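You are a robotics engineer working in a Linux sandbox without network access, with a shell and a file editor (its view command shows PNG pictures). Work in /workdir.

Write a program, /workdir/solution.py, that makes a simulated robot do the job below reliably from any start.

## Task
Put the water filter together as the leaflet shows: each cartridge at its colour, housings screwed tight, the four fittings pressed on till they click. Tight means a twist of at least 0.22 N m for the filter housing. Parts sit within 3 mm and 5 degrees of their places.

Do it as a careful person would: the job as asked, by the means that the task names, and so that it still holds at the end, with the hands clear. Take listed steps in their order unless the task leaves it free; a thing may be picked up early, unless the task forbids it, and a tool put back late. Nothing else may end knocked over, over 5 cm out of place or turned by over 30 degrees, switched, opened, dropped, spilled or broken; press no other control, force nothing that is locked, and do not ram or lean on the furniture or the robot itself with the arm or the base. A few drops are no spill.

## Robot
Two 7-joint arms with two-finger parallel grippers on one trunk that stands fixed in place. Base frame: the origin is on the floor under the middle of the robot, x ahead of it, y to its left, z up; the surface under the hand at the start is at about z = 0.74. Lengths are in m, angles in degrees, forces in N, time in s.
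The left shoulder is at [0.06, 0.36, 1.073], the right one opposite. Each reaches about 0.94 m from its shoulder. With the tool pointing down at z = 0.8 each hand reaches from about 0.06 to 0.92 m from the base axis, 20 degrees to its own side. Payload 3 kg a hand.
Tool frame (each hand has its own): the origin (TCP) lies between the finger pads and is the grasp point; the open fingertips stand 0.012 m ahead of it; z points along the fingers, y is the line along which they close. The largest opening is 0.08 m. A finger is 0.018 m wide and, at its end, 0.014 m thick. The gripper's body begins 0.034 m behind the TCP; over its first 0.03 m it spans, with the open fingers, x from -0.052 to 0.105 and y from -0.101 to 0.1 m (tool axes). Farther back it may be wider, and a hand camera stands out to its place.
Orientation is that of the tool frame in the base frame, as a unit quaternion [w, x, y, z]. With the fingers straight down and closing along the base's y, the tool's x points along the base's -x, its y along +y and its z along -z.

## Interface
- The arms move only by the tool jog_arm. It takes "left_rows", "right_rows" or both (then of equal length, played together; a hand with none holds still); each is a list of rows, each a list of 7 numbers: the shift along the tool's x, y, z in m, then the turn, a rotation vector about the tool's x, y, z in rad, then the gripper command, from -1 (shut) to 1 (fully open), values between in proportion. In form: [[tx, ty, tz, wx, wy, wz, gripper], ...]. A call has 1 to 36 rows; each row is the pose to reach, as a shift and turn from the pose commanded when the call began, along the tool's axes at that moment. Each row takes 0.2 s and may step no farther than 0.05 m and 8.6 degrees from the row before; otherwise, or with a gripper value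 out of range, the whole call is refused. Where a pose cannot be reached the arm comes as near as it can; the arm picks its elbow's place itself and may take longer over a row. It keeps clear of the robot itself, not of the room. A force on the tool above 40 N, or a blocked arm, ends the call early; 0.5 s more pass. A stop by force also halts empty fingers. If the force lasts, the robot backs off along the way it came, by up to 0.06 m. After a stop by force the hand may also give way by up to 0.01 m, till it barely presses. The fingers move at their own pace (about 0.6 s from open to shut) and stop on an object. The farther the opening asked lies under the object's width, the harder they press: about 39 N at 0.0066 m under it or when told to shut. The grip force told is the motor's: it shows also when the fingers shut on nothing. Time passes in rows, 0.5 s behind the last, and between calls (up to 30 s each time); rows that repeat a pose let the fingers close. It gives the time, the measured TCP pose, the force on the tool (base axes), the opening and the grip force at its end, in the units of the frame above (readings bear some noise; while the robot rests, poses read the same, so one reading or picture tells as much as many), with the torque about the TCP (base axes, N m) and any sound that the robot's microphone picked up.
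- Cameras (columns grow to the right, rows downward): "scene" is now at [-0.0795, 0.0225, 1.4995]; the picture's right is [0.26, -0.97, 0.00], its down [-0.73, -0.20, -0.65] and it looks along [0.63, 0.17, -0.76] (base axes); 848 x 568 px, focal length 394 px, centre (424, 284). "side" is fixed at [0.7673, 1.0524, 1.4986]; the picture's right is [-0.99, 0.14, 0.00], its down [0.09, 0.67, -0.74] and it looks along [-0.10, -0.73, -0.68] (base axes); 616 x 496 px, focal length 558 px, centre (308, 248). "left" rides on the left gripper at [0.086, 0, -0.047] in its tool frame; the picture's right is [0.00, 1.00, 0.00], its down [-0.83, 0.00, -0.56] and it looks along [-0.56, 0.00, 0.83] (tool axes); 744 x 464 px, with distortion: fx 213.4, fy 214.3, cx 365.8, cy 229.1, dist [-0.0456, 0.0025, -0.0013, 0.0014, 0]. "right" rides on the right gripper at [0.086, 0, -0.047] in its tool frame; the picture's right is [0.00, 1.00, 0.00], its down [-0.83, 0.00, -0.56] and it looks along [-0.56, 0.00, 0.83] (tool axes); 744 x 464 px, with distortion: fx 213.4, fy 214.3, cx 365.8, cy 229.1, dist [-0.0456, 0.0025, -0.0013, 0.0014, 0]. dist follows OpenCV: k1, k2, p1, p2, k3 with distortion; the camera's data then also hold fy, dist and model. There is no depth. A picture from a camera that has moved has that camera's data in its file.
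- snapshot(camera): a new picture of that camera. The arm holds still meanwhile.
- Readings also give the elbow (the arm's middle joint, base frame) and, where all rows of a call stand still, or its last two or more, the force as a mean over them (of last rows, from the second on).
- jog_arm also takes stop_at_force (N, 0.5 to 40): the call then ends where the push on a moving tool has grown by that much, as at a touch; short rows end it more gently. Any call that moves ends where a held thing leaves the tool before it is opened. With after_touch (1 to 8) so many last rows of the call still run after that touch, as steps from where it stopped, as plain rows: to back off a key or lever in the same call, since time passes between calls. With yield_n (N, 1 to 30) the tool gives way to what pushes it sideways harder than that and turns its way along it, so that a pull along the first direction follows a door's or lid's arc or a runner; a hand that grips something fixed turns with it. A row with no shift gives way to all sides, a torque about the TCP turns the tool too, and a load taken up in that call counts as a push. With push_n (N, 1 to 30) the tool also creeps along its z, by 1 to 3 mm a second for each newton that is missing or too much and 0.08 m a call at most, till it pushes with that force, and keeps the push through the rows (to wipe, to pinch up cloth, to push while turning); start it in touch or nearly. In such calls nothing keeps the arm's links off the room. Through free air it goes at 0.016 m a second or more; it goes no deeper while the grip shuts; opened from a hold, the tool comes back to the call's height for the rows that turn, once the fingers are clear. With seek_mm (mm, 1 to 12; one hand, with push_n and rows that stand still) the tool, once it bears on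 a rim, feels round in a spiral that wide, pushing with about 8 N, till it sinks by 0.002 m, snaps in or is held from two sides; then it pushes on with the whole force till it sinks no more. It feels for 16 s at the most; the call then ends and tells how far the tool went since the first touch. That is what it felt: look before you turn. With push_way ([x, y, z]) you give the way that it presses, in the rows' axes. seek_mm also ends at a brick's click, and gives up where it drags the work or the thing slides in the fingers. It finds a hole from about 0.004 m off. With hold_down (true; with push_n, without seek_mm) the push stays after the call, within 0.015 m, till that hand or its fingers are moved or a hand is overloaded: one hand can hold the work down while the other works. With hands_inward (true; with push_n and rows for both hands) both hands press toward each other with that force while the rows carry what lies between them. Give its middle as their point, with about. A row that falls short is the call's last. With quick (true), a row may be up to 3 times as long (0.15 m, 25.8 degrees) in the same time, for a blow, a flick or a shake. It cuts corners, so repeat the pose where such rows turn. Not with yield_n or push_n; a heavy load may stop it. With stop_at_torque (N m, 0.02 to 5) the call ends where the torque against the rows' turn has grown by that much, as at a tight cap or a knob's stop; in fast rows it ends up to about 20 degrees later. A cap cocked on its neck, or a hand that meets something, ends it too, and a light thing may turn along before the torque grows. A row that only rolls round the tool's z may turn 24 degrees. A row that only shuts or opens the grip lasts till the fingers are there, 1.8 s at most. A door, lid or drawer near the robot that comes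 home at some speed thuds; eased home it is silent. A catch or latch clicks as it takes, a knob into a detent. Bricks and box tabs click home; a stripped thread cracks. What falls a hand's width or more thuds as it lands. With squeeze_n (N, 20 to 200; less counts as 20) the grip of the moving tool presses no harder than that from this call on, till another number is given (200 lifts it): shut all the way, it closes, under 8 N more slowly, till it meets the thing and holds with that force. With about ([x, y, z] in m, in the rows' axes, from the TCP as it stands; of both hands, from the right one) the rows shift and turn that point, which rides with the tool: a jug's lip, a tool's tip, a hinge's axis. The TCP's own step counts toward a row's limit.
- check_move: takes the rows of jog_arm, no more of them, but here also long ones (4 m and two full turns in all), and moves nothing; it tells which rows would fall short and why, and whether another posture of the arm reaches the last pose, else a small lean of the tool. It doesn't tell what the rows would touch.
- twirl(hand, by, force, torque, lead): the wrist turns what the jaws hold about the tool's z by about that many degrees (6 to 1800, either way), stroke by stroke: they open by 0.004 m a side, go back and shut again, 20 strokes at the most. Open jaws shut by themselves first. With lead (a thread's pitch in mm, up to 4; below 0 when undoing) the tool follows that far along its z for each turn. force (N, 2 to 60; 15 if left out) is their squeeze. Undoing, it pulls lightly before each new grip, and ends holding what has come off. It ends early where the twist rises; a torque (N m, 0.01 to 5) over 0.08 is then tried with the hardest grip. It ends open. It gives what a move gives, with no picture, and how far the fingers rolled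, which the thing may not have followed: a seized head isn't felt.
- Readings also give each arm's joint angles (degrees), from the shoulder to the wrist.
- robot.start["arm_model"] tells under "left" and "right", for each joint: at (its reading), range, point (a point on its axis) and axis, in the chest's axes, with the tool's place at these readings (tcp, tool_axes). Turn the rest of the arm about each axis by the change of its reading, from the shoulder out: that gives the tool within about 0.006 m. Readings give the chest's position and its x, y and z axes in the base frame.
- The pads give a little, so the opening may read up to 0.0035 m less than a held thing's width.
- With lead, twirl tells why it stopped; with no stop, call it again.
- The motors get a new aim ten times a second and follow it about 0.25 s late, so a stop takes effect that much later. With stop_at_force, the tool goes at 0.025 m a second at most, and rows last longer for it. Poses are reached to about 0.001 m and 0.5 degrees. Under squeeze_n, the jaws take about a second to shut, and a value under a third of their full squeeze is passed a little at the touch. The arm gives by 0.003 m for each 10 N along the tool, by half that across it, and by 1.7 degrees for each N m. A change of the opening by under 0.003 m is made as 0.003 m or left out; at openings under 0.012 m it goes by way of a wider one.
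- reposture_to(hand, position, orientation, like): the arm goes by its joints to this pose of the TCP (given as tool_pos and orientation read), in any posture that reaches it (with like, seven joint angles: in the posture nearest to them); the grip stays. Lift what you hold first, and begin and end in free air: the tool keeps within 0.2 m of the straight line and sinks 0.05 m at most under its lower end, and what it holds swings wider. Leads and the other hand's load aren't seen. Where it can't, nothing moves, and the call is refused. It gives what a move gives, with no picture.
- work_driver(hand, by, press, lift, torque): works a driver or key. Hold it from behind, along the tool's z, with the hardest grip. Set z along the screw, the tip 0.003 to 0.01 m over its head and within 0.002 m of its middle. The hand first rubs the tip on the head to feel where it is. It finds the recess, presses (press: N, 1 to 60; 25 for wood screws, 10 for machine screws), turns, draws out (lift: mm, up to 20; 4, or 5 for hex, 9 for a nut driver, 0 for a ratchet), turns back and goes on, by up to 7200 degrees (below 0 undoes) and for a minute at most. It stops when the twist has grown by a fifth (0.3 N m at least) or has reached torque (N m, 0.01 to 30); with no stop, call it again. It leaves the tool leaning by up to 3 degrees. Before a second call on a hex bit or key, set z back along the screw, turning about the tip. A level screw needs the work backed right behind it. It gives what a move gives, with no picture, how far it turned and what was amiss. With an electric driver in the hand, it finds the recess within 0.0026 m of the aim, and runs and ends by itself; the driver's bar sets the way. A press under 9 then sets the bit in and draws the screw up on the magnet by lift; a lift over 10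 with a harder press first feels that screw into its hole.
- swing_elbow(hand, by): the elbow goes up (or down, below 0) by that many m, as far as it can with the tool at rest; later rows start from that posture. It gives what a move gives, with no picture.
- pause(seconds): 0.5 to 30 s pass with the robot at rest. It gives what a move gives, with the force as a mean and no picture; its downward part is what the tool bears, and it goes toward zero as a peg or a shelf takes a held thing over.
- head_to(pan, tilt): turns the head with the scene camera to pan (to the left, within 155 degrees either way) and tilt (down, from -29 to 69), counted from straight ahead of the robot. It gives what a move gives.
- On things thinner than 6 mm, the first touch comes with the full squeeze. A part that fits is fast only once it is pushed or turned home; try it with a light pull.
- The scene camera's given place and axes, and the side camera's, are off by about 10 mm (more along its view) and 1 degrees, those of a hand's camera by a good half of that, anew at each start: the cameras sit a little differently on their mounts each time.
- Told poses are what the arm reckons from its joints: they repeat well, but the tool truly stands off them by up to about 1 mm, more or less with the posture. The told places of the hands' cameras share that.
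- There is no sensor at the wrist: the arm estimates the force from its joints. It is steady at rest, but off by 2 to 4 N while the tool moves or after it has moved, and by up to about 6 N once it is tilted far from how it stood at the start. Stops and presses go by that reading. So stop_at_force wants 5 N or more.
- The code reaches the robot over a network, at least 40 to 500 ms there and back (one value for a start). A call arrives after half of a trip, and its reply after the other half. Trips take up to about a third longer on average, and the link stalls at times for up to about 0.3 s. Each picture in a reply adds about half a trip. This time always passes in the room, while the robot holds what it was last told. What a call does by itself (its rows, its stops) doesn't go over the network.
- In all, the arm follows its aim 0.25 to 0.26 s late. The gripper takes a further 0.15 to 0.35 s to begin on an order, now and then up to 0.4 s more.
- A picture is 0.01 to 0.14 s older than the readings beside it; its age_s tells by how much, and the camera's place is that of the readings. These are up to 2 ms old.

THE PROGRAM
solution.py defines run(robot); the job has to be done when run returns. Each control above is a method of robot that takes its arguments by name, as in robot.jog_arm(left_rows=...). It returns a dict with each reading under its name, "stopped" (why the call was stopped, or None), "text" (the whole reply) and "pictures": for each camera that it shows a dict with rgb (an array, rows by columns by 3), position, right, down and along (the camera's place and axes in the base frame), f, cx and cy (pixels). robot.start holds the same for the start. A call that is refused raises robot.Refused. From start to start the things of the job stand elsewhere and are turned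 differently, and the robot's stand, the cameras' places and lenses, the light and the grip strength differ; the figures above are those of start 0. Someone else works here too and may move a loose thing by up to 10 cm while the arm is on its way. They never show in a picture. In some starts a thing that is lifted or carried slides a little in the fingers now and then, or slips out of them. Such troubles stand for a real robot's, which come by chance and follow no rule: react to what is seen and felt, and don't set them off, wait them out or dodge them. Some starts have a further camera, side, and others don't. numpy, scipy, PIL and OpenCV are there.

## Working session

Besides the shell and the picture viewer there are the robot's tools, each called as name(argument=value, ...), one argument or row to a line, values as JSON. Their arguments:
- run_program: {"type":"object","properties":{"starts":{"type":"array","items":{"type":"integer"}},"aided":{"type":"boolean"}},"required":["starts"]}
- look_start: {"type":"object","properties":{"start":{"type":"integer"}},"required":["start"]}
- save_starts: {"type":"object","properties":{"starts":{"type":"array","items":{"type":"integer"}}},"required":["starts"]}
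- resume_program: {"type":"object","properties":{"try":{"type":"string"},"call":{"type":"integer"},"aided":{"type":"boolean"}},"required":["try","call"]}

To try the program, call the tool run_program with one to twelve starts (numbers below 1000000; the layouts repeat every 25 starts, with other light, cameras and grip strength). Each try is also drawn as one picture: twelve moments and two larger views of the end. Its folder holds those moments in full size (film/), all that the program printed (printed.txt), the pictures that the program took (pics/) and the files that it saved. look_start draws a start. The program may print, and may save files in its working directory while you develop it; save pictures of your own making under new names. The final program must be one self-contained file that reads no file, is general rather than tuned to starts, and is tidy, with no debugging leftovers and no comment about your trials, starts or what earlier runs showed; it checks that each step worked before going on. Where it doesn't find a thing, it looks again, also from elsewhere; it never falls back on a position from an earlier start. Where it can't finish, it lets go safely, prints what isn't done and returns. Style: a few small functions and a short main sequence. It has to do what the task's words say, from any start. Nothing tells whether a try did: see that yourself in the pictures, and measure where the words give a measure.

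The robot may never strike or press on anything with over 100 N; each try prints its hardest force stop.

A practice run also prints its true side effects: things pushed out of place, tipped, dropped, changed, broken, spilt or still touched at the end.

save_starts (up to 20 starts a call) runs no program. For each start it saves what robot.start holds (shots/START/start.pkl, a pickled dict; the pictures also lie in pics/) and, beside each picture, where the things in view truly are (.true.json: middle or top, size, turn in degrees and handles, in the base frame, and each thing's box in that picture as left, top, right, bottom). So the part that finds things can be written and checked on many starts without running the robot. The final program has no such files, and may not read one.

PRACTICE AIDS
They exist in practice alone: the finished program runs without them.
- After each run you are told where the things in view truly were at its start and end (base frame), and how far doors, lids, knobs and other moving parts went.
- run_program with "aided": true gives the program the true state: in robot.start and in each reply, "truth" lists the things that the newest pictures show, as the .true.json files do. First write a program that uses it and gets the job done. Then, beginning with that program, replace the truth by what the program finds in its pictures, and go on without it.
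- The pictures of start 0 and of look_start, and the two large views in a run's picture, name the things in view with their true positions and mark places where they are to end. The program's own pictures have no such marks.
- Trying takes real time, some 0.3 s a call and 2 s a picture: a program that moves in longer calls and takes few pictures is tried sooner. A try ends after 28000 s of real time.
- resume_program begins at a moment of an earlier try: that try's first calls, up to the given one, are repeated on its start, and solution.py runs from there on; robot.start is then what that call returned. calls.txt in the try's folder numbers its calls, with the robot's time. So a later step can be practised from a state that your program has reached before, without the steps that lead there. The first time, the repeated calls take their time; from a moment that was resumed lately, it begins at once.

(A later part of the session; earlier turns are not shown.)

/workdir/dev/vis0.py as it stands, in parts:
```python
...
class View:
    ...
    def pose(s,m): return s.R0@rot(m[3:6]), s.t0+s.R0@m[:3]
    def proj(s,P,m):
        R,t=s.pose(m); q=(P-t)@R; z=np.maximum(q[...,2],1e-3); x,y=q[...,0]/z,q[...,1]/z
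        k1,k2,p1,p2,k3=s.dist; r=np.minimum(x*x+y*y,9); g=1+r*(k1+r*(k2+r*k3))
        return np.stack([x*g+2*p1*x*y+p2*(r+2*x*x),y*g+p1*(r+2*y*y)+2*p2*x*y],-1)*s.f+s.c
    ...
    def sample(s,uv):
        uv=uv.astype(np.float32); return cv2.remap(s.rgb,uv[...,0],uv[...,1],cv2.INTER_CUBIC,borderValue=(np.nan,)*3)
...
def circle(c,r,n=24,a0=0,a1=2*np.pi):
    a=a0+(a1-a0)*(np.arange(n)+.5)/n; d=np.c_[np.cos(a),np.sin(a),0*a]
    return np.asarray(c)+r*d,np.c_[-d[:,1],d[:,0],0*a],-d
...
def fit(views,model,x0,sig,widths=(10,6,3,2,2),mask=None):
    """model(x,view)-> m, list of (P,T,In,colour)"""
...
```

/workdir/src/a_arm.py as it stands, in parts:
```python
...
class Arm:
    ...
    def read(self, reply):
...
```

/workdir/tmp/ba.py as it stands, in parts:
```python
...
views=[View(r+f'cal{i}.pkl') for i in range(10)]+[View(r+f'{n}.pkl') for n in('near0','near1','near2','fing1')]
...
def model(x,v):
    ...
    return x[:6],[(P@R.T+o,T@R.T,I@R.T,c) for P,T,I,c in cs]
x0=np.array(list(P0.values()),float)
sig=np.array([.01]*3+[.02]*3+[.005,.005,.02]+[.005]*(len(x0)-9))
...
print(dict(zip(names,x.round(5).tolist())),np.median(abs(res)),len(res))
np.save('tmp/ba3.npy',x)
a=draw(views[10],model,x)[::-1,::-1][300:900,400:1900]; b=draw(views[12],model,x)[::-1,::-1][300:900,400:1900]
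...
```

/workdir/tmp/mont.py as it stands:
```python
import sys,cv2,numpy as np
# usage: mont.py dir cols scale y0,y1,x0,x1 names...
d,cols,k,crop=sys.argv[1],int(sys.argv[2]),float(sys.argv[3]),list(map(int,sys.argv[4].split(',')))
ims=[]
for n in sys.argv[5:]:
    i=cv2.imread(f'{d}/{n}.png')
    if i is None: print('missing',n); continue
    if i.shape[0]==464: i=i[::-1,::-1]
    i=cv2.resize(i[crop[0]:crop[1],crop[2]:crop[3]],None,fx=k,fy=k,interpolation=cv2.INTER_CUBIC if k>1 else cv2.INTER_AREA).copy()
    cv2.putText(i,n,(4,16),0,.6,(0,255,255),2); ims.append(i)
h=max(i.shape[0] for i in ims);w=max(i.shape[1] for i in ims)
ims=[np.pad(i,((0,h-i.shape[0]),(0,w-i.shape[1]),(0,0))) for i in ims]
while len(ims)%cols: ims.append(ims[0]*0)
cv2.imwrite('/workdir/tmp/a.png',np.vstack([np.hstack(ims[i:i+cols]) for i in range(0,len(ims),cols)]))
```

run_program(
  starts=[27,29,31,32,34,37,38,39,41,46],
  aided=true,
)

```text
start 27: the program ran to its end; ended at 29 s after 22 calls; force stops 0; side effects: none; picture: runs/020_start27/film.png
truly, at the start (base frame, m): filter base middle [0.672, 0.274, 0.765], turned -139.0 degrees; housing seal middle [0.614, 0.439, 0.758], turned -132.0 degrees; sediment cartridge middle [0.828, 0.501, 0.785], turned -135.0 degrees; housing seal middle [0.561, 0.379, 0.758], turned -132.0 degrees; carbon cartridge middle [0.908, 0.624, 0.785], turned -124.0 degrees; housing seal middle [0.509, 0.319, 0.758], turned -132.0 degrees; mineral cartridge middle [0.93, 0.473, 0.785], turned -141.0 degrees; filter housing middle [0.521, 0.065, 0.794], turned -145.0 degrees; filter housing middle [0.436, 0.178, 0.794], turned -140.0 degrees; filter housing middle [0.354, 0.132, 0.794], turned -107.0 degrees; spout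 middle [0.811, 0.614, 0.801], turned -134.0 degrees; tap knob middle [0.709, 0.483, 0.758], turned -134.0 degrees; inlet elbow middle [0.779, 0.562, 0.766], turned -134.0 degrees; drain stopper middle [0.744, 0.519, 0.762], turned -134.0 degrees; feeder leaflet middle [0.651, -0.015, 0.873], turned 45.0 degrees; seal board middle [0.562, 0.379, 0.749], turned -131.0 degrees
truly, at the end (base frame, m): filter base middle [0.672, 0.274, 0.765], turned -139.0 degrees; housing seal middle [0.614, 0.439, 0.758], turned -132.0 degrees; sediment cartridge middle [0.828, 0.501, 0.785], turned -135.0 degrees; housing seal middle [0.561, 0.379, 0.758], turned -132.0 degrees; carbon cartridge middle [0.908, 0.624, 0.785], turned -124.0 degrees; housing seal middle [0.509, 0.319, 0.758], turned -132.0 degrees; mineral cartridge middle [0.93, 0.473, 0.785], turned -141.0 degrees; filter housing middle [0.521, 0.065, 0.794], turned -145.0 degrees; filter housing middle [0.436, 0.178, 0.794], turned -140.0 degrees; filter housing middle [0.354, 0.132, 0.794], turned -107.0 degrees; spout middle [0.811, 0.614, 0.801], turned -134.0 degrees; tap knob middle [0.709, 0.483, 0.758], turned -134.0 degrees; inlet elbow middle [0.779, 0.562, 0.766], turned -134.0 degrees; drain stopper middle [0.744, 0.519, 0.762], turned -134.0 degrees; water filter leaflet middle [0.961, 0.298, 0.873], turned -135.0 degrees; seal board middle [0.562, 0.379, 0.749], turned -131.0 degrees

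start 29: the program ran to its end; ended at 39 s after 22 calls; force stops 0; side effects: none; picture: runs/020_start29/film.png
truly, at the start (base frame, m): filter base middle [0.655, 0.279, 0.765], turned -134.0 degrees; housing seal middle [0.595, 0.393, 0.758], turned -141.0 degrees; sediment cartridge middle [0.856, 0.453, 0.785], turned -137.0 degrees; housing seal middle [0.533, 0.342, 0.758], turned -141.0 degrees; carbon cartridge middle [0.936, 0.608, 0.785], turned -128.0 degrees; housing seal middle [0.472, 0.291, 0.758], turned -141.0 degrees; mineral cartridge middle [0.878, 0.513, 0.785], turned -124.0 degrees; filter housing middle [0.496, 0.091, 0.794], turned -142.0 degrees; filter housing middle [0.427, 0.203, 0.794], turned -110.0 degrees; filter housing middle [0.4, 0.005, 0.794], turned -140.0 degrees; spout middle [0.826, 0.679, 0.801], turned -137.0 degrees; tap knob middle [0.719, 0.552, 0.758], turned -137.0 degrees; inlet elbow middle [0.791, 0.628, 0.766], turned -137.0 degrees; drain stopper middle [0.755, 0.586, 0.762], turned -137.0 degrees; feeder leaflet middle [0.651, -0.015, 0.873], turned 45.0 degrees; seal board middle [0.534, 0.342, 0.749], turned -140.0 degrees
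truly, at the end (base frame, m): filter base middle [0.655, 0.279, 0.765], turned -134.0 degrees; housing seal middle [0.595, 0.393, 0.758], turned -141.0 degrees; sediment cartridge middle [0.856, 0.453, 0.785], turned -137.0 degrees; housing seal middle [0.533, 0.342, 0.758], turned -141.0 degrees; carbon cartridge middle [0.936, 0.608, 0.785], turned -128.0 degrees; housing seal middle [0.472, 0.291, 0.758], turned -141.0 degrees; mineral cartridge middle [0.878, 0.513, 0.785], turned -124.0 degrees; filter housing middle [0.496, 0.091, 0.794], turned -142.0 degrees; filter housing middle [0.427, 0.203, 0.794], turned -110.0 degrees; filter housing middle [0.4, 0.005, 0.794], turned -140.0 degrees; spout middle [0.826, 0.679, 0.801], turned -137.0 degrees; tap knob middle [0.719, 0.552, 0.758], turned -137.0 degrees; inlet elbow middle [0.791, 0.628, 0.766], turned -137.0 degrees; drain stopper middle [0.755, 0.586, 0.762], turned -137.0 degrees; water filter leaflet middle [0.963, 0.293, 0.873], turned -133.0 degrees; seal board middle [0.534, 0.342, 0.749], turned -140.0 degrees

start 31: the program ran to its end; ended at 31 s after 22 calls; force stops 0; side effects: none; picture: runs/020_start31/film.png
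truly, at the start (base frame, m): filter base middle [0.696, 0.277, 0.765], turned -133.0 degrees; housing seal middle [0.59, 0.348, 0.758], turned -149.0 degrees; sediment cartridge middle [0.854, 0.451, 0.785], turned -139.0 degrees; housing seal middle [0.522, 0.306, 0.758], turned -149.0 degrees; carbon cartridge middle [0.919, 0.466, 0.785], turned -142.0 degrees; housing seal middle [0.454, 0.264, 0.758], turned -149.0 degrees; mineral cartridge middle [0.866, 0.541, 0.785], turned -127.0 degrees; filter housing middle [0.519, 0.075, 0.794], turned -131.0 degrees; filter housing middle [0.452, 0.119, 0.794], turned -129.0 degrees; filter housing middle [0.368, 0.182, 0.794], turned -120.0 degrees; spout middle [0.818, 0.676, 0.801], turned -125.0 degrees; tap knob middle [0.74, 0.529, 0.758], turned -125.0 degrees; inlet elbow middle [0.795, 0.619, 0.766], turned -125.0 degrees; drain stopper middle [0.768, 0.57, 0.762], turned -125.0 degrees; feeder leaflet middle [0.651, -0.015, 0.873], turned 45.0 degrees; seal board middle [0.522, 0.306, 0.749], turned -148.0 degrees
truly, at the end (base frame, m): filter base middle [0.696, 0.277, 0.765], turned -133.0 degrees; housing seal middle [0.59, 0.348, 0.758], turned -149.0 degrees; sediment cartridge middle [0.854, 0.451, 0.785], turned -139.0 degrees; housing seal middle [0.522, 0.306, 0.758], turned -149.0 degrees; carbon cartridge middle [0.919, 0.466, 0.785], turned -142.0 degrees; housing seal middle [0.454, 0.264, 0.758], turned -149.0 degrees; mineral cartridge middle [0.866, 0.541, 0.785], turned -127.0 degrees; filter housing middle [0.519, 0.075, 0.794], turned -131.0 degrees; filter housing middle [0.452, 0.119, 0.794], turned -129.0 degrees; filter housing middle [0.368, 0.182, 0.794], turned -120.0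 degrees; spout middle [0.818, 0.676, 0.801], turned -125.0 degrees; tap knob middle [0.74, 0.529, 0.758], turned -125.0 degrees; inlet elbow middle [0.795, 0.619, 0.766], turned -125.0 degrees; drain stopper middle [0.768, 0.57, 0.762], turned -125.0 degrees; water filter leaflet middle [0.961, 0.298, 0.873], turned -135.0 degrees; seal board middle [0.522, 0.306, 0.749], turned -148.0 degrees

start 32: the program ran to its end; ended at 33 s after 22 calls; force stops 0; side effects: none; picture: runs/020_start32/film.png
truly, at the start (base frame, m): filter base middle [0.682, 0.284, 0.765], turned -142.0 degrees; housing seal middle [0.628, 0.427, 0.758], turned -135.0 degrees; sediment cartridge middle [0.806, 0.49, 0.785], turned -133.0 degrees; housing seal middle [0.572, 0.37, 0.758], turned -135.0 degrees; carbon cartridge middle [0.866, 0.558, 0.785], turned -156.0 degrees; housing seal middle [0.516, 0.313, 0.758], turned -135.0 degrees; mineral cartridge middle [0.893, 0.48, 0.785], turned -128.0 degrees; filter housing middle [0.536, 0.086, 0.794], turned -127.0 degrees; filter housing middle [0.416, 0.238, 0.794], turned -136.0 degrees; filter housing middle [0.358, 0.12, 0.794], turned -124.0 degrees; spout middle [0.771, 0.639, 0.801], turned -136.0 degrees; tap knob middle [0.665, 0.511, 0.758], turned -136.0 degrees; inlet elbow middle [0.737, 0.588, 0.766], turned -136.0 degrees; drain stopper middle [0.701, 0.546, 0.762], turned -136.0 degrees; feeder leaflet middle [0.651, -0.015, 0.873], turned 45.0 degrees; seal board middle [0.572, 0.37, 0.749], turned -135.0 degrees
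truly, at the end (base frame, m): filter base middle [0.682, 0.284, 0.765], turned -142.0 degrees; housing seal middle [0.628, 0.427, 0.758], turned -135.0 degrees; sediment cartridge middle [0.806, 0.49, 0.785], turned -133.0 degrees; housing seal middle [0.572, 0.37, 0.758], turned -135.0 degrees; carbon cartridge middle [0.866, 0.558, 0.785], turned -156.0 degrees; housing seal middle [0.516, 0.313, 0.758], turned -135.0 degrees; mineral cartridge middle [0.893, 0.48, 0.785], turned -128.0 degrees; filter housing middle [0.536, 0.086, 0.794], turned -127.0 degrees; filter housing middle [0.416, 0.238, 0.794], turned -136.0 degrees; filter housing middle [0.358, 0.12, 0.794], turned -124.0 degrees; spout middle [0.771, 0.639, 0.801], turned -136.0 degrees; tap knob middle [0.665, 0.511, 0.758], turned -136.0 degrees; inlet elbow middle [0.737, 0.588, 0.766], turned -136.0 degrees; drain stopper middle [0.701, 0.546, 0.762], turned -136.0 degrees; water filter leaflet middle [0.961, 0.298, 0.873], turned -135.0 degrees; seal board middle [0.572, 0.37, 0.749], turned -135.0 degrees
s0 True 0.0036 None

start 34: the program ran to its end; ended at 32 s after 22 calls; force stops 0; side effects: none; picture: runs/020_start34/film.png
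truly, at the start (base frame, m): filter base middle [0.699, 0.277, 0.765], turned -133.0 degrees; housing seal middle [0.666, 0.465, 0.758], turned -136.0 degrees; sediment cartridge middle [0.852, 0.515, 0.785], turned -132.0 degrees; housing seal middle [0.608, 0.409, 0.758], turned -136.0 degrees; carbon cartridge middle [0.93, 0.559, 0.785], turned -117.0 degrees; housing seal middle [0.551, 0.354, 0.758], turned -136.0 degrees; mineral cartridge middle [0.899, 0.465, 0.785], turned -124.0 degrees; filter housing middle [0.521, 0.091, 0.794], turned -146.0 degrees; filter housing middle [0.426, 0.156, 0.794], turned -139.0 degrees; filter housing middle [0.361, 0.048, 0.794], turned -121.0 degrees; spout middle [0.843, 0.66, 0.801], turned -137.0 degrees; tap knob middle [0.734, 0.534, 0.758], turned -137.0 degrees; inlet elbow middle [0.808, 0.609, 0.766], turned -137.0 degrees; drain stopper middle [0.771, 0.568, 0.762], turned -137.0 degrees; feeder leaflet middle [0.651, -0.015, 0.873], turned 45.0 degrees; seal board middle [0.609, 0.409, 0.749], turned -136.0 degrees
truly, at the end (base frame, m): filter base middle [0.699, 0.277, 0.765], turned -133.0 degrees; housing seal middle [0.666, 0.465, 0.758], turned -136.0 degrees; sediment cartridge middle [0.852, 0.515, 0.785], turned -132.0 degrees; housing seal middle [0.608, 0.409, 0.758], turned -136.0 degrees; carbon cartridge middle [0.93, 0.559, 0.785], turned -117.0 degrees; housing seal middle [0.551, 0.354, 0.758], turned -136.0 degrees; mineral cartridge middle [0.899, 0.465, 0.785], turned -124.0 degrees; filter housing middle [0.521, 0.091, 0.794], turned -146.0 degrees; filter housing middle [0.426, 0.156, 0.794], turned -139.0 degrees; filter housing middle [0.361, 0.048, 0.794], turned -121.0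 degrees; spout middle [0.843, 0.66, 0.801], turned -137.0 degrees; tap knob middle [0.734, 0.534, 0.758], turned -137.0 degrees; inlet elbow middle [0.808, 0.609, 0.766], turned -137.0 degrees; drain stopper middle [0.771, 0.568, 0.762], turned -137.0 degrees; water filter leaflet middle [0.961, 0.298, 0.873], turned -135.0 degrees; seal board middle [0.609, 0.409, 0.749], turned -136.0 degrees

start 37: the program ran to its end; ended at 32 s after 22 calls; force stops 0; side effects: none; picture: runs/020_start37/film.png
truly, at the start (base frame, m): filter base middle [0.659, 0.297, 0.765], turned -133.0 degrees; housing seal middle [0.561, 0.405, 0.758], turned -132.0 degrees; sediment cartridge middle [0.805, 0.466, 0.785], turned -133.0 degrees; housing seal middle [0.508, 0.345, 0.758], turned -132.0 degrees; carbon cartridge middle [0.888, 0.516, 0.785], turned -158.0 degrees; housing seal middle [0.456, 0.284, 0.758], turned -132.0 degrees; mineral cartridge middle [0.865, 0.441, 0.785], turned -156.0 degrees; filter housing middle [0.518, 0.075, 0.794], turned -124.0 degrees; filter housing middle [0.393, 0.161, 0.794], turned -144.0 degrees; filter housing middle [0.389, 0.051, 0.794], turned -139.0 degrees; spout middle [0.795, 0.633, 0.801], turned -132.0 degrees; tap knob middle [0.7, 0.497, 0.758], turned -132.0 degrees; inlet elbow middle [0.765, 0.579, 0.766], turned -132.0 degrees; drain stopper middle [0.733, 0.534, 0.762], turned -132.0 degrees; feeder leaflet middle [0.651, -0.015, 0.873], turned 45.0 degrees; seal board middle [0.508, 0.345, 0.749], turned -131.0 degrees
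truly, at the end (base frame, m): filter base middle [0.659, 0.297, 0.765], turned -133.0 degrees; housing seal middle [0.561, 0.405, 0.758], turned -132.0 degrees; sediment cartridge middle [0.805, 0.466, 0.785], turned -133.0 degrees; housing seal middle [0.508, 0.345, 0.758], turned -132.0 degrees; carbon cartridge middle [0.888, 0.516, 0.785], turned -158.0 degrees; housing seal middle [0.456, 0.284, 0.758], turned -132.0 degrees; mineral cartridge middle [0.865, 0.441, 0.785], turned -156.0 degrees; filter housing middle [0.518, 0.075, 0.794], turned -124.0 degrees; filter housing middle [0.393, 0.161, 0.794], turned -144.0 degrees; filter housing middle [0.389, 0.051, 0.794], turned -139.0 degrees; spout middle [0.795, 0.633, 0.801], turned -132.0 degrees; tap knob middle [0.7, 0.497, 0.758], turned -132.0 degrees; inlet elbow middle [0.765, 0.579, 0.766], turned -132.0 degrees; drain stopper middle [0.733, 0.534, 0.762], turned -132.0 degrees; water filter leaflet middle [0.961, 0.298, 0.873], turned -135.0 degrees; seal board middle [0.508, 0.345, 0.749], turned -131.0 degrees

start 38: the program ran to its end; ended at 32 s after 22 calls; force stops 0; side effects: none; picture: runs/020_start38/film.png
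truly, at the start (base frame, m): filter base middle [0.687, 0.29, 0.765], turned -139.0 degrees; housing seal middle [0.574, 0.379, 0.758], turned -144.0 degrees; sediment cartridge middle [0.886, 0.482, 0.785], turned -144.0 degrees; housing seal middle [0.51, 0.332, 0.758], turned -144.0 degrees; carbon cartridge middle [0.935, 0.605, 0.785], turned -118.0 degrees; housing seal middle [0.446, 0.284, 0.758], turned -144.0 degrees; mineral cartridge middle [0.844, 0.555, 0.785], turned -138.0 degrees; filter housing middle [0.538, 0.102, 0.794], turned -131.0 degrees; filter housing middle [0.38, 0.217, 0.794], turned -122.0 degrees; filter housing middle [0.333, 0.079, 0.794], turned -105.0 degrees; spout middle [0.768, 0.653, 0.801], turned -135.0 degrees; tap knob middle [0.665, 0.523, 0.758], turned -135.0 degrees; inlet elbow middle [0.735, 0.601, 0.766], turned -135.0 degrees; drain stopper middle [0.7, 0.558, 0.762], turned -135.0 degrees; feeder leaflet middle [0.651, -0.015, 0.873], turned 45.0 degrees; seal board middle [0.51, 0.331, 0.749], turned -143.0 degrees
truly, at the end (base frame, m): filter base middle [0.687, 0.29, 0.765], turned -139.0 degrees; housing seal middle [0.574, 0.379, 0.758], turned -144.0 degrees; sediment cartridge middle [0.886, 0.482, 0.785], turned -144.0 degrees; housing seal middle [0.51, 0.332, 0.758], turned -144.0 degrees; carbon cartridge middle [0.935, 0.605, 0.785], turned -118.0 degrees; housing seal middle [0.446, 0.284, 0.758], turned -144.0 degrees; mineral cartridge middle [0.844, 0.555, 0.785], turned -138.0 degrees; filter housing middle [0.538, 0.102, 0.794], turned -131.0 degrees; filter housing middle [0.38, 0.217, 0.794], turned -122.0 degrees; filter housing middle [0.333, 0.079, 0.794], turned -105.0 degrees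; spout middle [0.768, 0.653, 0.801], turned -135.0 degrees; tap knob middle [0.665, 0.523, 0.758], turned -135.0 degrees; inlet elbow middle [0.735, 0.601, 0.766], turned -135.0 degrees; drain stopper middle [0.7, 0.558, 0.762], turned -135.0 degrees; water filter leaflet middle [0.961, 0.298, 0.873], turned -135.0 degrees; seal board middle [0.51, 0.331, 0.749], turned -143.0 degrees

start 39: the program ran to its end; ended at 34 s after 22 calls; force stops 0; side effects: none; picture: runs/020_start39/film.png
truly, at the start (base frame, m): filter base middle [0.683, 0.292, 0.765], turned -137.0 degrees; housing seal middle [0.608, 0.384, 0.758], turned -152.0 degrees; sediment cartridge middle [0.82, 0.483, 0.785], turned -128.0 degrees; housing seal middle [0.537, 0.346, 0.758], turned -152.0 degrees; carbon cartridge middle [0.927, 0.619, 0.785], turned -145.0 degrees; housing seal middle [0.467, 0.308, 0.758], turned -152.0 degrees; mineral cartridge middle [0.951, 0.495, 0.785], turned -137.0 degrees; filter housing middle [0.49, 0.023, 0.794], turned -136.0 degrees; filter housing middle [0.386, 0.175, 0.794], turned -117.0 degrees; filter housing middle [0.375, 0.062, 0.794], turned -123.0 degrees; spout middle [0.825, 0.671, 0.801], turned -136.0 degrees; tap knob middle [0.719, 0.544, 0.758], turned -136.0 degrees; inlet elbow middle [0.791, 0.62, 0.766], turned -136.0 degrees; drain stopper middle [0.755, 0.578, 0.762], turned -136.0 degrees; feeder leaflet middle [0.651, -0.015, 0.873], turned 45.0 degrees; seal board middle [0.537, 0.346, 0.749], turned -152.0 degrees
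truly, at the end (base frame, m): filter base middle [0.683, 0.292, 0.765], turned -137.0 degrees; housing seal middle [0.608, 0.384, 0.758], turned -152.0 degrees; sediment cartridge middle [0.82, 0.483, 0.785], turned -128.0 degrees; housing seal middle [0.537, 0.346, 0.758], turned -152.0 degrees; carbon cartridge middle [0.927, 0.619, 0.785], turned -145.0 degrees; housing seal middle [0.467, 0.308, 0.758], turned -152.0 degrees; mineral cartridge middle [0.951, 0.495, 0.785], turned -137.0 degrees; filter housing middle [0.49, 0.023, 0.794], turned -136.0 degrees; filter housing middle [0.386, 0.175, 0.794], turned -117.0 degrees; filter housing middle [0.375, 0.062, 0.794], turned -123.0 degrees; spout middle [0.825, 0.671, 0.801], turned -136.0 degrees; tap knob middle [0.719, 0.544, 0.758], turned -136.0 degrees; inlet elbow middle [0.791, 0.62, 0.766], turned -136.0 degrees; drain stopper middle [0.755, 0.578, 0.762], turned -136.0 degrees; water filter leaflet middle [0.961, 0.298, 0.873], turned -135.0 degrees; seal board middle [0.537, 0.346, 0.749], turned -152.0 degrees

start 41: the program ran to its end; ended at 31 s after 22 calls; force stops 0; side effects: none; picture: runs/020_start41/film.png
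truly, at the start (base frame, m): filter base middle [0.677, 0.278, 0.765], turned -135.0 degrees; housing seal middle [0.635, 0.422, 0.758], turned -127.0 degrees; sediment cartridge middle [0.851, 0.435, 0.785], turned -157.0 degrees; housing seal middle [0.586, 0.358, 0.758], turned -127.0 degrees; carbon cartridge middle [0.947, 0.557, 0.785], turned -117.0 degrees; housing seal middle [0.538, 0.294, 0.758], turned -127.0 degrees; mineral cartridge middle [0.877, 0.527, 0.785], turned -111.0 degrees; filter housing middle [0.494, 0.094, 0.794], turned -114.0 degrees; filter housing middle [0.422, 0.221, 0.794], turned -147.0 degrees; filter housing middle [0.365, 0.14, 0.794], turned -123.0 degrees; spout middle [0.813, 0.688, 0.801], turned -121.0 degrees; tap knob middle [0.744, 0.537, 0.758], turned -121.0 degrees; inlet elbow middle [0.793, 0.63, 0.766], turned -121.0 degrees; drain stopper middle [0.77, 0.58, 0.762], turned -121.0 degrees; feeder leaflet middle [0.651, -0.015, 0.873], turned 45.0 degrees; feeder flower middle [0.689, -0.216, 0.763], turned 45.0 degrees
truly, at the end (base frame, m): filter base middle [0.677, 0.278, 0.765], turned -135.0 degrees; housing seal middle [0.635, 0.422, 0.758], turned -127.0 degrees; sediment cartridge middle [0.851, 0.435, 0.785], turned -157.0 degrees; housing seal middle [0.586, 0.358, 0.758], turned -127.0 degrees; carbon cartridge middle [0.947, 0.557, 0.785], turned -117.0 degrees; housing seal middle [0.538, 0.294, 0.758], turned -127.0 degrees; mineral cartridge middle [0.877, 0.527, 0.785], turned -111.0 degrees; filter housing middle [0.494, 0.094, 0.794], turned -114.0 degrees; filter housing middle [0.422, 0.221, 0.794], turned -147.0 degrees; filter housing middle [0.365, 0.14, 0.794], turned -123.0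 degrees; spout middle [0.813, 0.688, 0.801], turned -121.0 degrees; tap knob middle [0.744, 0.537, 0.758], turned -121.0 degrees; inlet elbow middle [0.793, 0.63, 0.766], turned -121.0 degrees; drain stopper middle [0.77, 0.58, 0.762], turned -121.0 degrees; water filter leaflet middle [0.961, 0.298, 0.873], turned -135.0 degrees; seal board middle [0.587, 0.358, 0.749], turned -127.0 degrees

start 46: the program ran to its end; ended at 36 s after 22 calls; force stops 0; side effects: none; picture: runs/020_start46/film.png
truly, at the start (base frame, m): filter base middle [0.683, 0.268, 0.765], turned -140.0 degrees; housing seal middle [0.58, 0.387, 0.758], turned -141.0 degrees; sediment cartridge middle [0.836, 0.501, 0.785], turned -119.0 degrees; housing seal middle [0.518, 0.337, 0.758], turned -141.0 degrees; carbon cartridge middle [0.894, 0.555, 0.785], turned -140.0 degrees; housing seal middle [0.456, 0.286, 0.758], turned -141.0 degrees; mineral cartridge middle [0.946, 0.518, 0.785], turned -115.0 degrees; filter housing middle [0.512, 0.09, 0.794], turned -167.0 degrees; filter housing middle [0.379, 0.19, 0.794], turned -123.0 degrees; filter housing middle [0.435, 0.047, 0.794], turned -141.0 degrees; spout middle [0.817, 0.615, 0.801], turned -144.0 degrees; tap knob middle [0.695, 0.503, 0.758], turned -144.0 degrees; inlet elbow middle [0.777, 0.569, 0.766], turned -144.0 degrees; drain stopper middle [0.735, 0.533, 0.762], turned -144.0 degrees; feeder leaflet middle [0.651, -0.015, 0.873], turned 45.0 degrees; seal board middle [0.518, 0.337, 0.749], turned -141.0 degrees
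truly, at the end (base frame, m): filter base middle [0.683, 0.268, 0.765], turned -140.0 degrees; housing seal middle [0.58, 0.387, 0.758], turned -141.0 degrees; sediment cartridge middle [0.836, 0.501, 0.785], turned -119.0 degrees; housing seal middle [0.518, 0.337, 0.758], turned -141.0 degrees; carbon cartridge middle [0.894, 0.555, 0.785], turned -140.0 degrees; housing seal middle [0.456, 0.286, 0.758], turned -141.0 degrees; mineral cartridge middle [0.946, 0.518, 0.785], turned -115.0 degrees; filter housing middle [0.512, 0.09, 0.794], turned -167.0 degrees; filter housing middle [0.379, 0.19, 0.794], turned -123.0 degrees; filter housing middle [0.435, 0.047, 0.794], turned -141.0 degrees; spout middle [0.817, 0.615, 0.801], turned -144.0 degrees; tap knob middle [0.695, 0.503, 0.758], turned -144.0 degrees; inlet elbow middle [0.777, 0.569, 0.766], turned -144.0 degrees; drain stopper middle [0.735, 0.533, 0.762], turned -144.0 degrees; water filter leaflet middle [0.961, 0.298, 0.873], turned -135.0 degrees; seal board middle [0.518, 0.337, 0.749], turned -141.0 degrees
```

```bash
cd /workdir && python3 - <<'E'
import pickle,glob,cv2,numpy as np
ims=[]
for f in sorted(glob.glob('runs/019_*/views.pkl')+glob.glob('runs/020_*/views.pkl')):
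    D={d['tag']:d for d in pickle.load(open(f,'rb'))}
    ims.append(D['s0']['rgb'][::-1,::-1,::-1][150:464,90:720])
cv2.imwrite('tmp/a.png',np.vstack([np.hstack(ims[i:i+3]) for i in range(0,12,3)]))
print([ (k,v) for k,v in D['s0'].items() if k not in('rgb','truth','tool')])
E
```

```text
[('position', array([0.7919, 0.5497, 1.0074])), ('right', array([ 0.7655,  0.6434, -0.0051])), ('down', array([ 0.5356, -0.6327,  0.5593])), ('along', array([ 0.3566, -0.4309, -0.8289])), ('f', 213.4), ('cx', 365.8), ('cy', 229.1), ('fy', 214.3), ('dist', array([-0.0456,  0.0025, -0.0013,  0.0014,  0.    ])), ('model', 'radial'), ('age_s', 0.023), ('tag', 's0'), ('w', 0.0802)]
```

View /workdir/tmp/a.png

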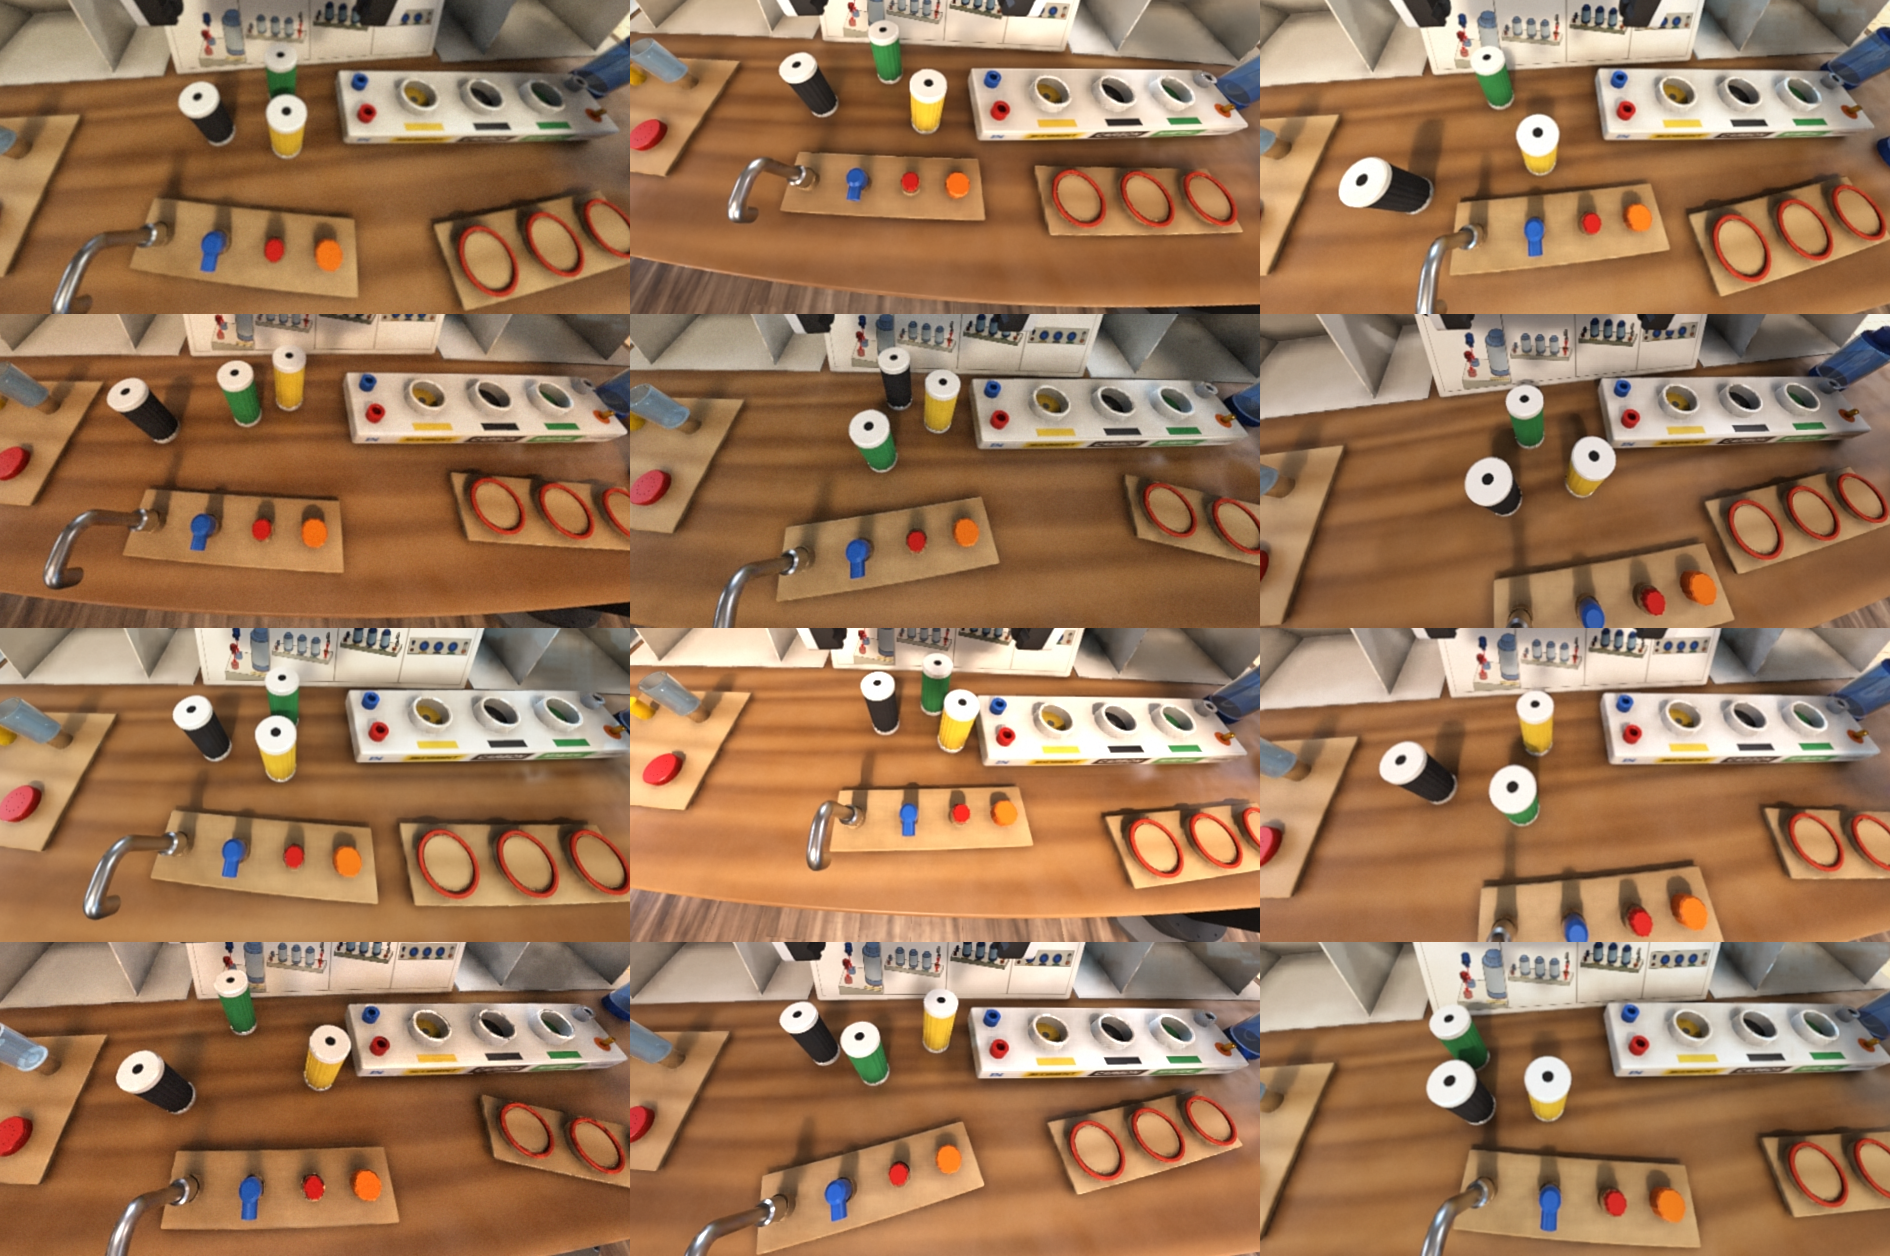

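```bash
cd /workdir && cat > tmp/col.py <<'E'
import sys,glob; sys.path.insert(0,'dev')
from vis0 import *
src=open('tmp/ba.py').read()
exec(src[src.index('P0=dict'):src.index('x0=np.array')])
xb=np.load('tmp/ba3.npy'); print(dict(zip(names,xb.round(4).tolist())))
out={}
for f in sorted(glob.glob('runs/019_*/views.pkl')+glob.glob('runs/020_*/views.pkl')):
    D={d['tag']:d for d in pickle.load(open(f,'rb'))}
    b=[t for t in D['c1']['truth'] if t['name']=='filter base'][0]; y=np.radians(b['yaw']+180)
    x=xb.copy(); x[:6]=0; x[6:9]=b['centre'][0]+.004*np.cos(y),b['centre'][1]+.004*np.sin(y),y
    V=[View(D[k]) for k in('c0','c1','c2','f')]
    sig=np.zeros(len(x)); sig[:9]=[.01]*3+[.02]*3+[.003,.003,.02]
    def m2(z,v): xx=x.copy(); xx[:9]=z; return model(xx,v)
    z,res,obs=fit(V,m2,x[:9],sig[:9],(16,12,8,6,4,3,2,1.5))
    print(f[5:16],(z[:3]*1000).round(1),np.degrees(z[3:6]).round(2),((z[6:8]-x[6:8])*1000).round(1),np.median(abs(res)).round(2),len(res))
    out[f]=z
pickle.dump(out,open('tmp/cal.pkl','wb'))
E
time python3 tmp/col.py
```

```text
{'mx': 0.0072, 'my': 0.0033, 'mz': 0.0057, 'rx': 0.0016, 'ry': -0.0024, 'rz': -0.0049, 'x': 0.6585, 'y': 0.2945, 'yaw': 0.7543, 'ztop': 0.774, 'pitch': 0.0879, 'sw': 0.0239, 'sb': 0.0378, 'sh': 0.0049, 'sa': 0.0, 'zc': 0.7887, 'rco': 0.0233, 'rci': 0.0195, 'oa': -0.1619, 'ob': 0.0238, 'ro': 0.0107, 'ra': 0.1581, 'rb': 0.0237, 'ba': 0.158, 'bb': -0.0223, 'zp': 0.7866, 'rp': 0.0101, 'rpi': 0.0049, 'ga': -0.1618, 'gb': -0.022, 'gz': 0.7868, 'gi': 0.005, 'e0': 0.18, 'e1': -0.1882, 'e2': 0.0481, 'e3': -0.0473, 'ze': 0.7723, 'zf': 0.7742, 'rf': 0.0051}
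019_start25 [-8.3  6.4  3.4] [-0.48  0.06 -0.15] [-0.3 -0.2] 0.32 1508
019_start26 [-2.1  1.5  1.4] [-0.28 -0.08 -0.26] [-0.3  1. ] 0.2 1540
020_start27 [-5.1  6.8  0.6] [-0.1  -0.3   0.05] [0.5 0.1] 0.23 1581
020_start29 [ 2.1 -6.7  3. ] [ 0.41  0.21 -0.05] [0.4 0. ] 0.23 1592
020_start31 [-1.8  0.2 -4.1] [-0.26  0.45  0.41] [1.8 0.7] 0.25 1588
020_start32 [ 4.2  0.1 -3.2] [-0.29 -0.03  0.17] [-0.6 -0.2] 0.19 1598
020_start34 [-1.1 -3.7  5.7] [-0.13  1.05  0.64] [-1.1 -0.7] 0.17 1607
020_start37 [ 6.2  4.3 -2.5] [ 0.15 -0.17  0.09] [-0.5 -0.9] 0.24 1497
020_start38 [-0.4  0.1  2.2] [-0.12  0.04 -0.06] [-0.9  0.4] 0.22 1590
020_start39 [ 5.8 -2.3  5.8] [0.45 0.18 0.46] [-0.4 -0.1] 0.25 1601
020_start41 [-3.8  2.4  0.1] [0.06 0.15 0.61] [-0.2  0.2] 0.2 1583
020_start46 [ 2.6 -3.7 11.1] [0.26 0.21 0.18] [-0.2  0.3] 0.21 1594
real	0m17.622s
user	0m34.620s
sys	0m0.116s
```

```bash
cd /workdir && cat > tmp/col2.py <<'E'
import sys,glob; sys.path.insert(0,'dev')
from vis0 import *
C=pickle.load(open('tmp/cal.pkl','rb')); S={}
for f,z in C.items():
    D={d['tag']:d for d in pickle.load(open(f,'rb'))}; m=z[:6]; A=np.array([np.cos(z[8]),np.sin(z[8]),0]); B=np.cross(Z,A)
    bp=lambda a,b,h=.774:np.array([z[6],z[7],h])+a*A+b*B
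    def get(v,P):
        uv=v.proj(np.array(P),m); ok=(uv[:,1]<295)&(uv[:,1]>3)&(uv[:,0]>40)&(uv[:,0]<700)
        return v.sample(uv[ok][None])[0] if ok.any() else np.zeros((0,3))
    w=np.median(np.vstack([get(View(D[k]),[bp(a,b) for a in(-.13,-.044,.044,.13) for b in(-.03,.035)]) for k in('c0','c1','c2')]),0); print(f[5:16],w,end=';')
    for k,d in D.items():
        v=View(d); cam=v.pose(m)[1]
        def add(n,P): S.setdefault(n,[]).append(get(v,P)/w)
        if k in('c0','c1','c2','f'):
            add('ystrip',[bp(.088,.038)]);add('kstrip',[bp(0,.038)]);add('gstrip',[bp(-.088,.038)]);add('white',[bp(a,b) for a in(-.13,-.044,.044,.13) for b in(-.03,.035)])
            add('odisc',[bp(-.162,.0315)]); add('rport',[bp(.158,.0315,.7866)]); add('bport',[bp(.158,-.0295,.7866)])
        for t in d['truth']:
            c=np.array(t['centre']); n=t['name']; e=cam-c; e[2]=0; dist=np.linalg.norm(e); e/=dist
            if dist>.28 or k=='over': continue
            if n=='housing seal': add('seal',circle(c,.026,12)[0]); add('board',[c])
            if 'cartridge' in n and k=='s0':
                add('cap',circle(c+Z*.045,.012,6)[0]); add('hole',[c+Z*.045])
                if dist>.08: add(n[:4],[c+e*.019+Z*h for h in(0,.02)])
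            if n=='filter housing' and k=='s1':
                add('htop',circle(c+Z*.054,.01,6)[0])
                if dist>.1: add('hbody',[c+e*.028+Z*h for h in(0,-.015)])
            if n=='tap knob': add('knob',circle(c+Z*.009,.006,4)[0]); add('wood',[c-.05*B-Z*.018,c-.06*A-Z*.018])
            if n=='drain stopper': add('stop',circle(c+Z*.013,.003,4)[0])
            if n=='inlet elbow': add('elbow',[c+Z*.013])
print()
for n,L in S.items():
    I=np.vstack(L); c=.04; x=np.log((I[:,0]+c)/(I[:,1]+c)); y=np.log((I[:,1]+c)/(I[:,2]+c)); q=[2,15,50,85,98]
    print('%-7s%4d'%(n,len(I)),'R/G',np.percentile(x,q).round(2),'G/B',np.percentile(y,q).round(2),'max',np.percentile(I.max(1),q).round(2))
E
python3 tmp/col2.py
```

```text
019_start25 [208.5357 195.5255 173.7769];019_start26 [238.4773 216.534  195.4913];020_start27 [223.2901 216.6799 204.6627];020_start29 [227.3676 202.5661 175.5924];020_start31 [216.2867 206.2827 192.0192];020_start32 [220.0324 204.8945 192.3661];020_start34 [232.0664 227.9963 218.0762];020_start37 [255.0028 254.962  250.1861];020_start38 [242.8269 230.7389 218.0347];020_start39 [202.0182 174.228  159.7039];020_start41 [240.7342 224.7686 217.111 ];020_start46 [215.7979 213.045  202.3992];
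ystrip   36 R/G [0.02 0.1  0.14 0.16 0.18] G/B [1.05 1.09 1.14 1.2  1.24] max [0.96 0.98 1.04 1.07 1.13]
kstrip   48 R/G [-0.02  0.01  0.02  0.07  0.14] G/B [-0.09 -0.07 -0.04 -0.01  0.04] max [0.15 0.17 0.19 0.21 0.23]
gstrip   38 R/G [-0.94 -0.88 -0.83 -0.8  -0.71] G/B [0.5  0.53 0.57 0.61 0.67] max [0.52 0.55 0.58 0.63 0.7 ]
white   340 R/G [-0.06 -0.02 -0.    0.02  0.03] G/B [-0.04 -0.02 -0.    0.02  0.05] max [0.88 0.96 1.02 1.11 1.17]
odisc    38 R/G [0.61 0.67 0.72 0.75 0.77] G/B [0.55 0.97 1.04 1.11 1.14] max [0.71 0.85 0.92 0.99 1.  ]
rport    34 R/G [1.35 1.4  1.46 1.54 1.63] G/B [-0.03  0.03  0.07  0.12  0.17] max [0.79 0.83 0.89 0.95 1.01]
bport    34 R/G [-0.81 -0.71 -0.64 -0.6  -0.51] G/B [-0.74 -0.72 -0.68 -0.64 -0.6 ] max [0.73 0.77 0.82 0.88 0.95]
seal   1226 R/G [0.75 0.88 0.98 1.06 1.18] G/B [0.22 0.26 0.32 0.4  0.61] max [0.42 0.59 0.75 0.86 0.96]
board   102 R/G [0.13 0.17 0.2  0.23 0.26] G/B [0.23 0.27 0.32 0.36 0.4 ] max [0.74 0.79 0.86 0.96 1.01]
knob     89 R/G [-0.01  0.24  0.59  0.66  0.7 ] G/B [0.12 0.55 1.15 1.24 1.38] max [1.   1.03 1.06 1.14 1.26]
wood     56 R/G [0.21 0.28 0.33 0.37 0.41] G/B [0.24 0.3  0.41 0.47 0.54] max [0.49 0.6  0.67 0.79 0.92]
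stop     69 R/G [0.48 0.96 1.44 1.57 1.66] G/B [-0.12  0.04  0.1   0.16  0.23] max [0.85 0.87 0.95 1.04 1.05]
elbow    10 R/G [-0.79 -0.73 -0.65 -0.59 -0.5 ] G/B [-0.71 -0.68 -0.65 -0.59 -0.57] max [0.88 0.89 0.94 1.03 1.06]
cap     216 R/G [-0.1  -0.04 -0.02 -0.    0.01] G/B [-0.05 -0.04 -0.02 -0.    0.04] max [0.97 1.02 1.12 1.23 1.39]
hole     36 R/G [-0.03 -0.    0.07  0.15  0.22] G/B [-0.05 -0.04  0.01  0.08  0.18] max [0.07 0.11 0.15 0.18 0.2 ]
sedi     18 R/G [0.04 0.13 0.18 0.19 0.19] G/B [1.07 1.11 1.13 1.18 1.28] max [0.93 0.96 1.   1.06 1.07]
carb     22 R/G [0.   0.02 0.06 0.09 0.16] G/B [-0.08 -0.03 -0.    0.02  0.07] max [0.14 0.16 0.18 0.2  0.24]
mine     22 R/G [-0.86 -0.81 -0.76 -0.65 -0.57] G/B [0.46 0.53 0.57 0.61 0.64] max [0.23 0.37 0.54 0.63 0.63]
htop    214 R/G [-0.83 -0.77 -0.69 -0.6  -0.31] G/B [-0.77 -0.74 -0.7  -0.63 -0.46] max [0.62 0.71 0.81 0.87 0.94]
hbody    38 R/G [-0.29 -0.06 -0.    0.08  0.17] G/B [-0.37 -0.15 -0.09 -0.03  0.04] max [0.23 0.25 0.28 0.31 0.37]
```

```bash
cd /workdir && python3 tmp/mont.py runs/007_start3 3 1.6 100,400,170,570 hou0 hou1 fit0 fit1 fit2 fit3 && cp tmp/a.png tmp/b.png; ls runs/014_start3 | tr '\n' ' '; python3 tmp/mont.py runs/014_start3 3 1.6 20,330,180,580 c0 c1 c21 h0 h2 h4
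```

```text
c0.pkl c0.png c1.pkl c1.png c20.pkl c20.png c21.pkl c21.png c22.pkl c22.png c23.pkl c23.png c30.pkl c30.png c31.pkl c31.png c32.pkl c32.png c33.pkl c33.png c4.pkl c4.png c5.pkl c5.png calls.txt film film.png h0.pkl h0.png h1.pkl h1.png h2.pkl h2.png h3.pkl h3.png h4.pkl h4.png pics printed.txt solution.py 
```

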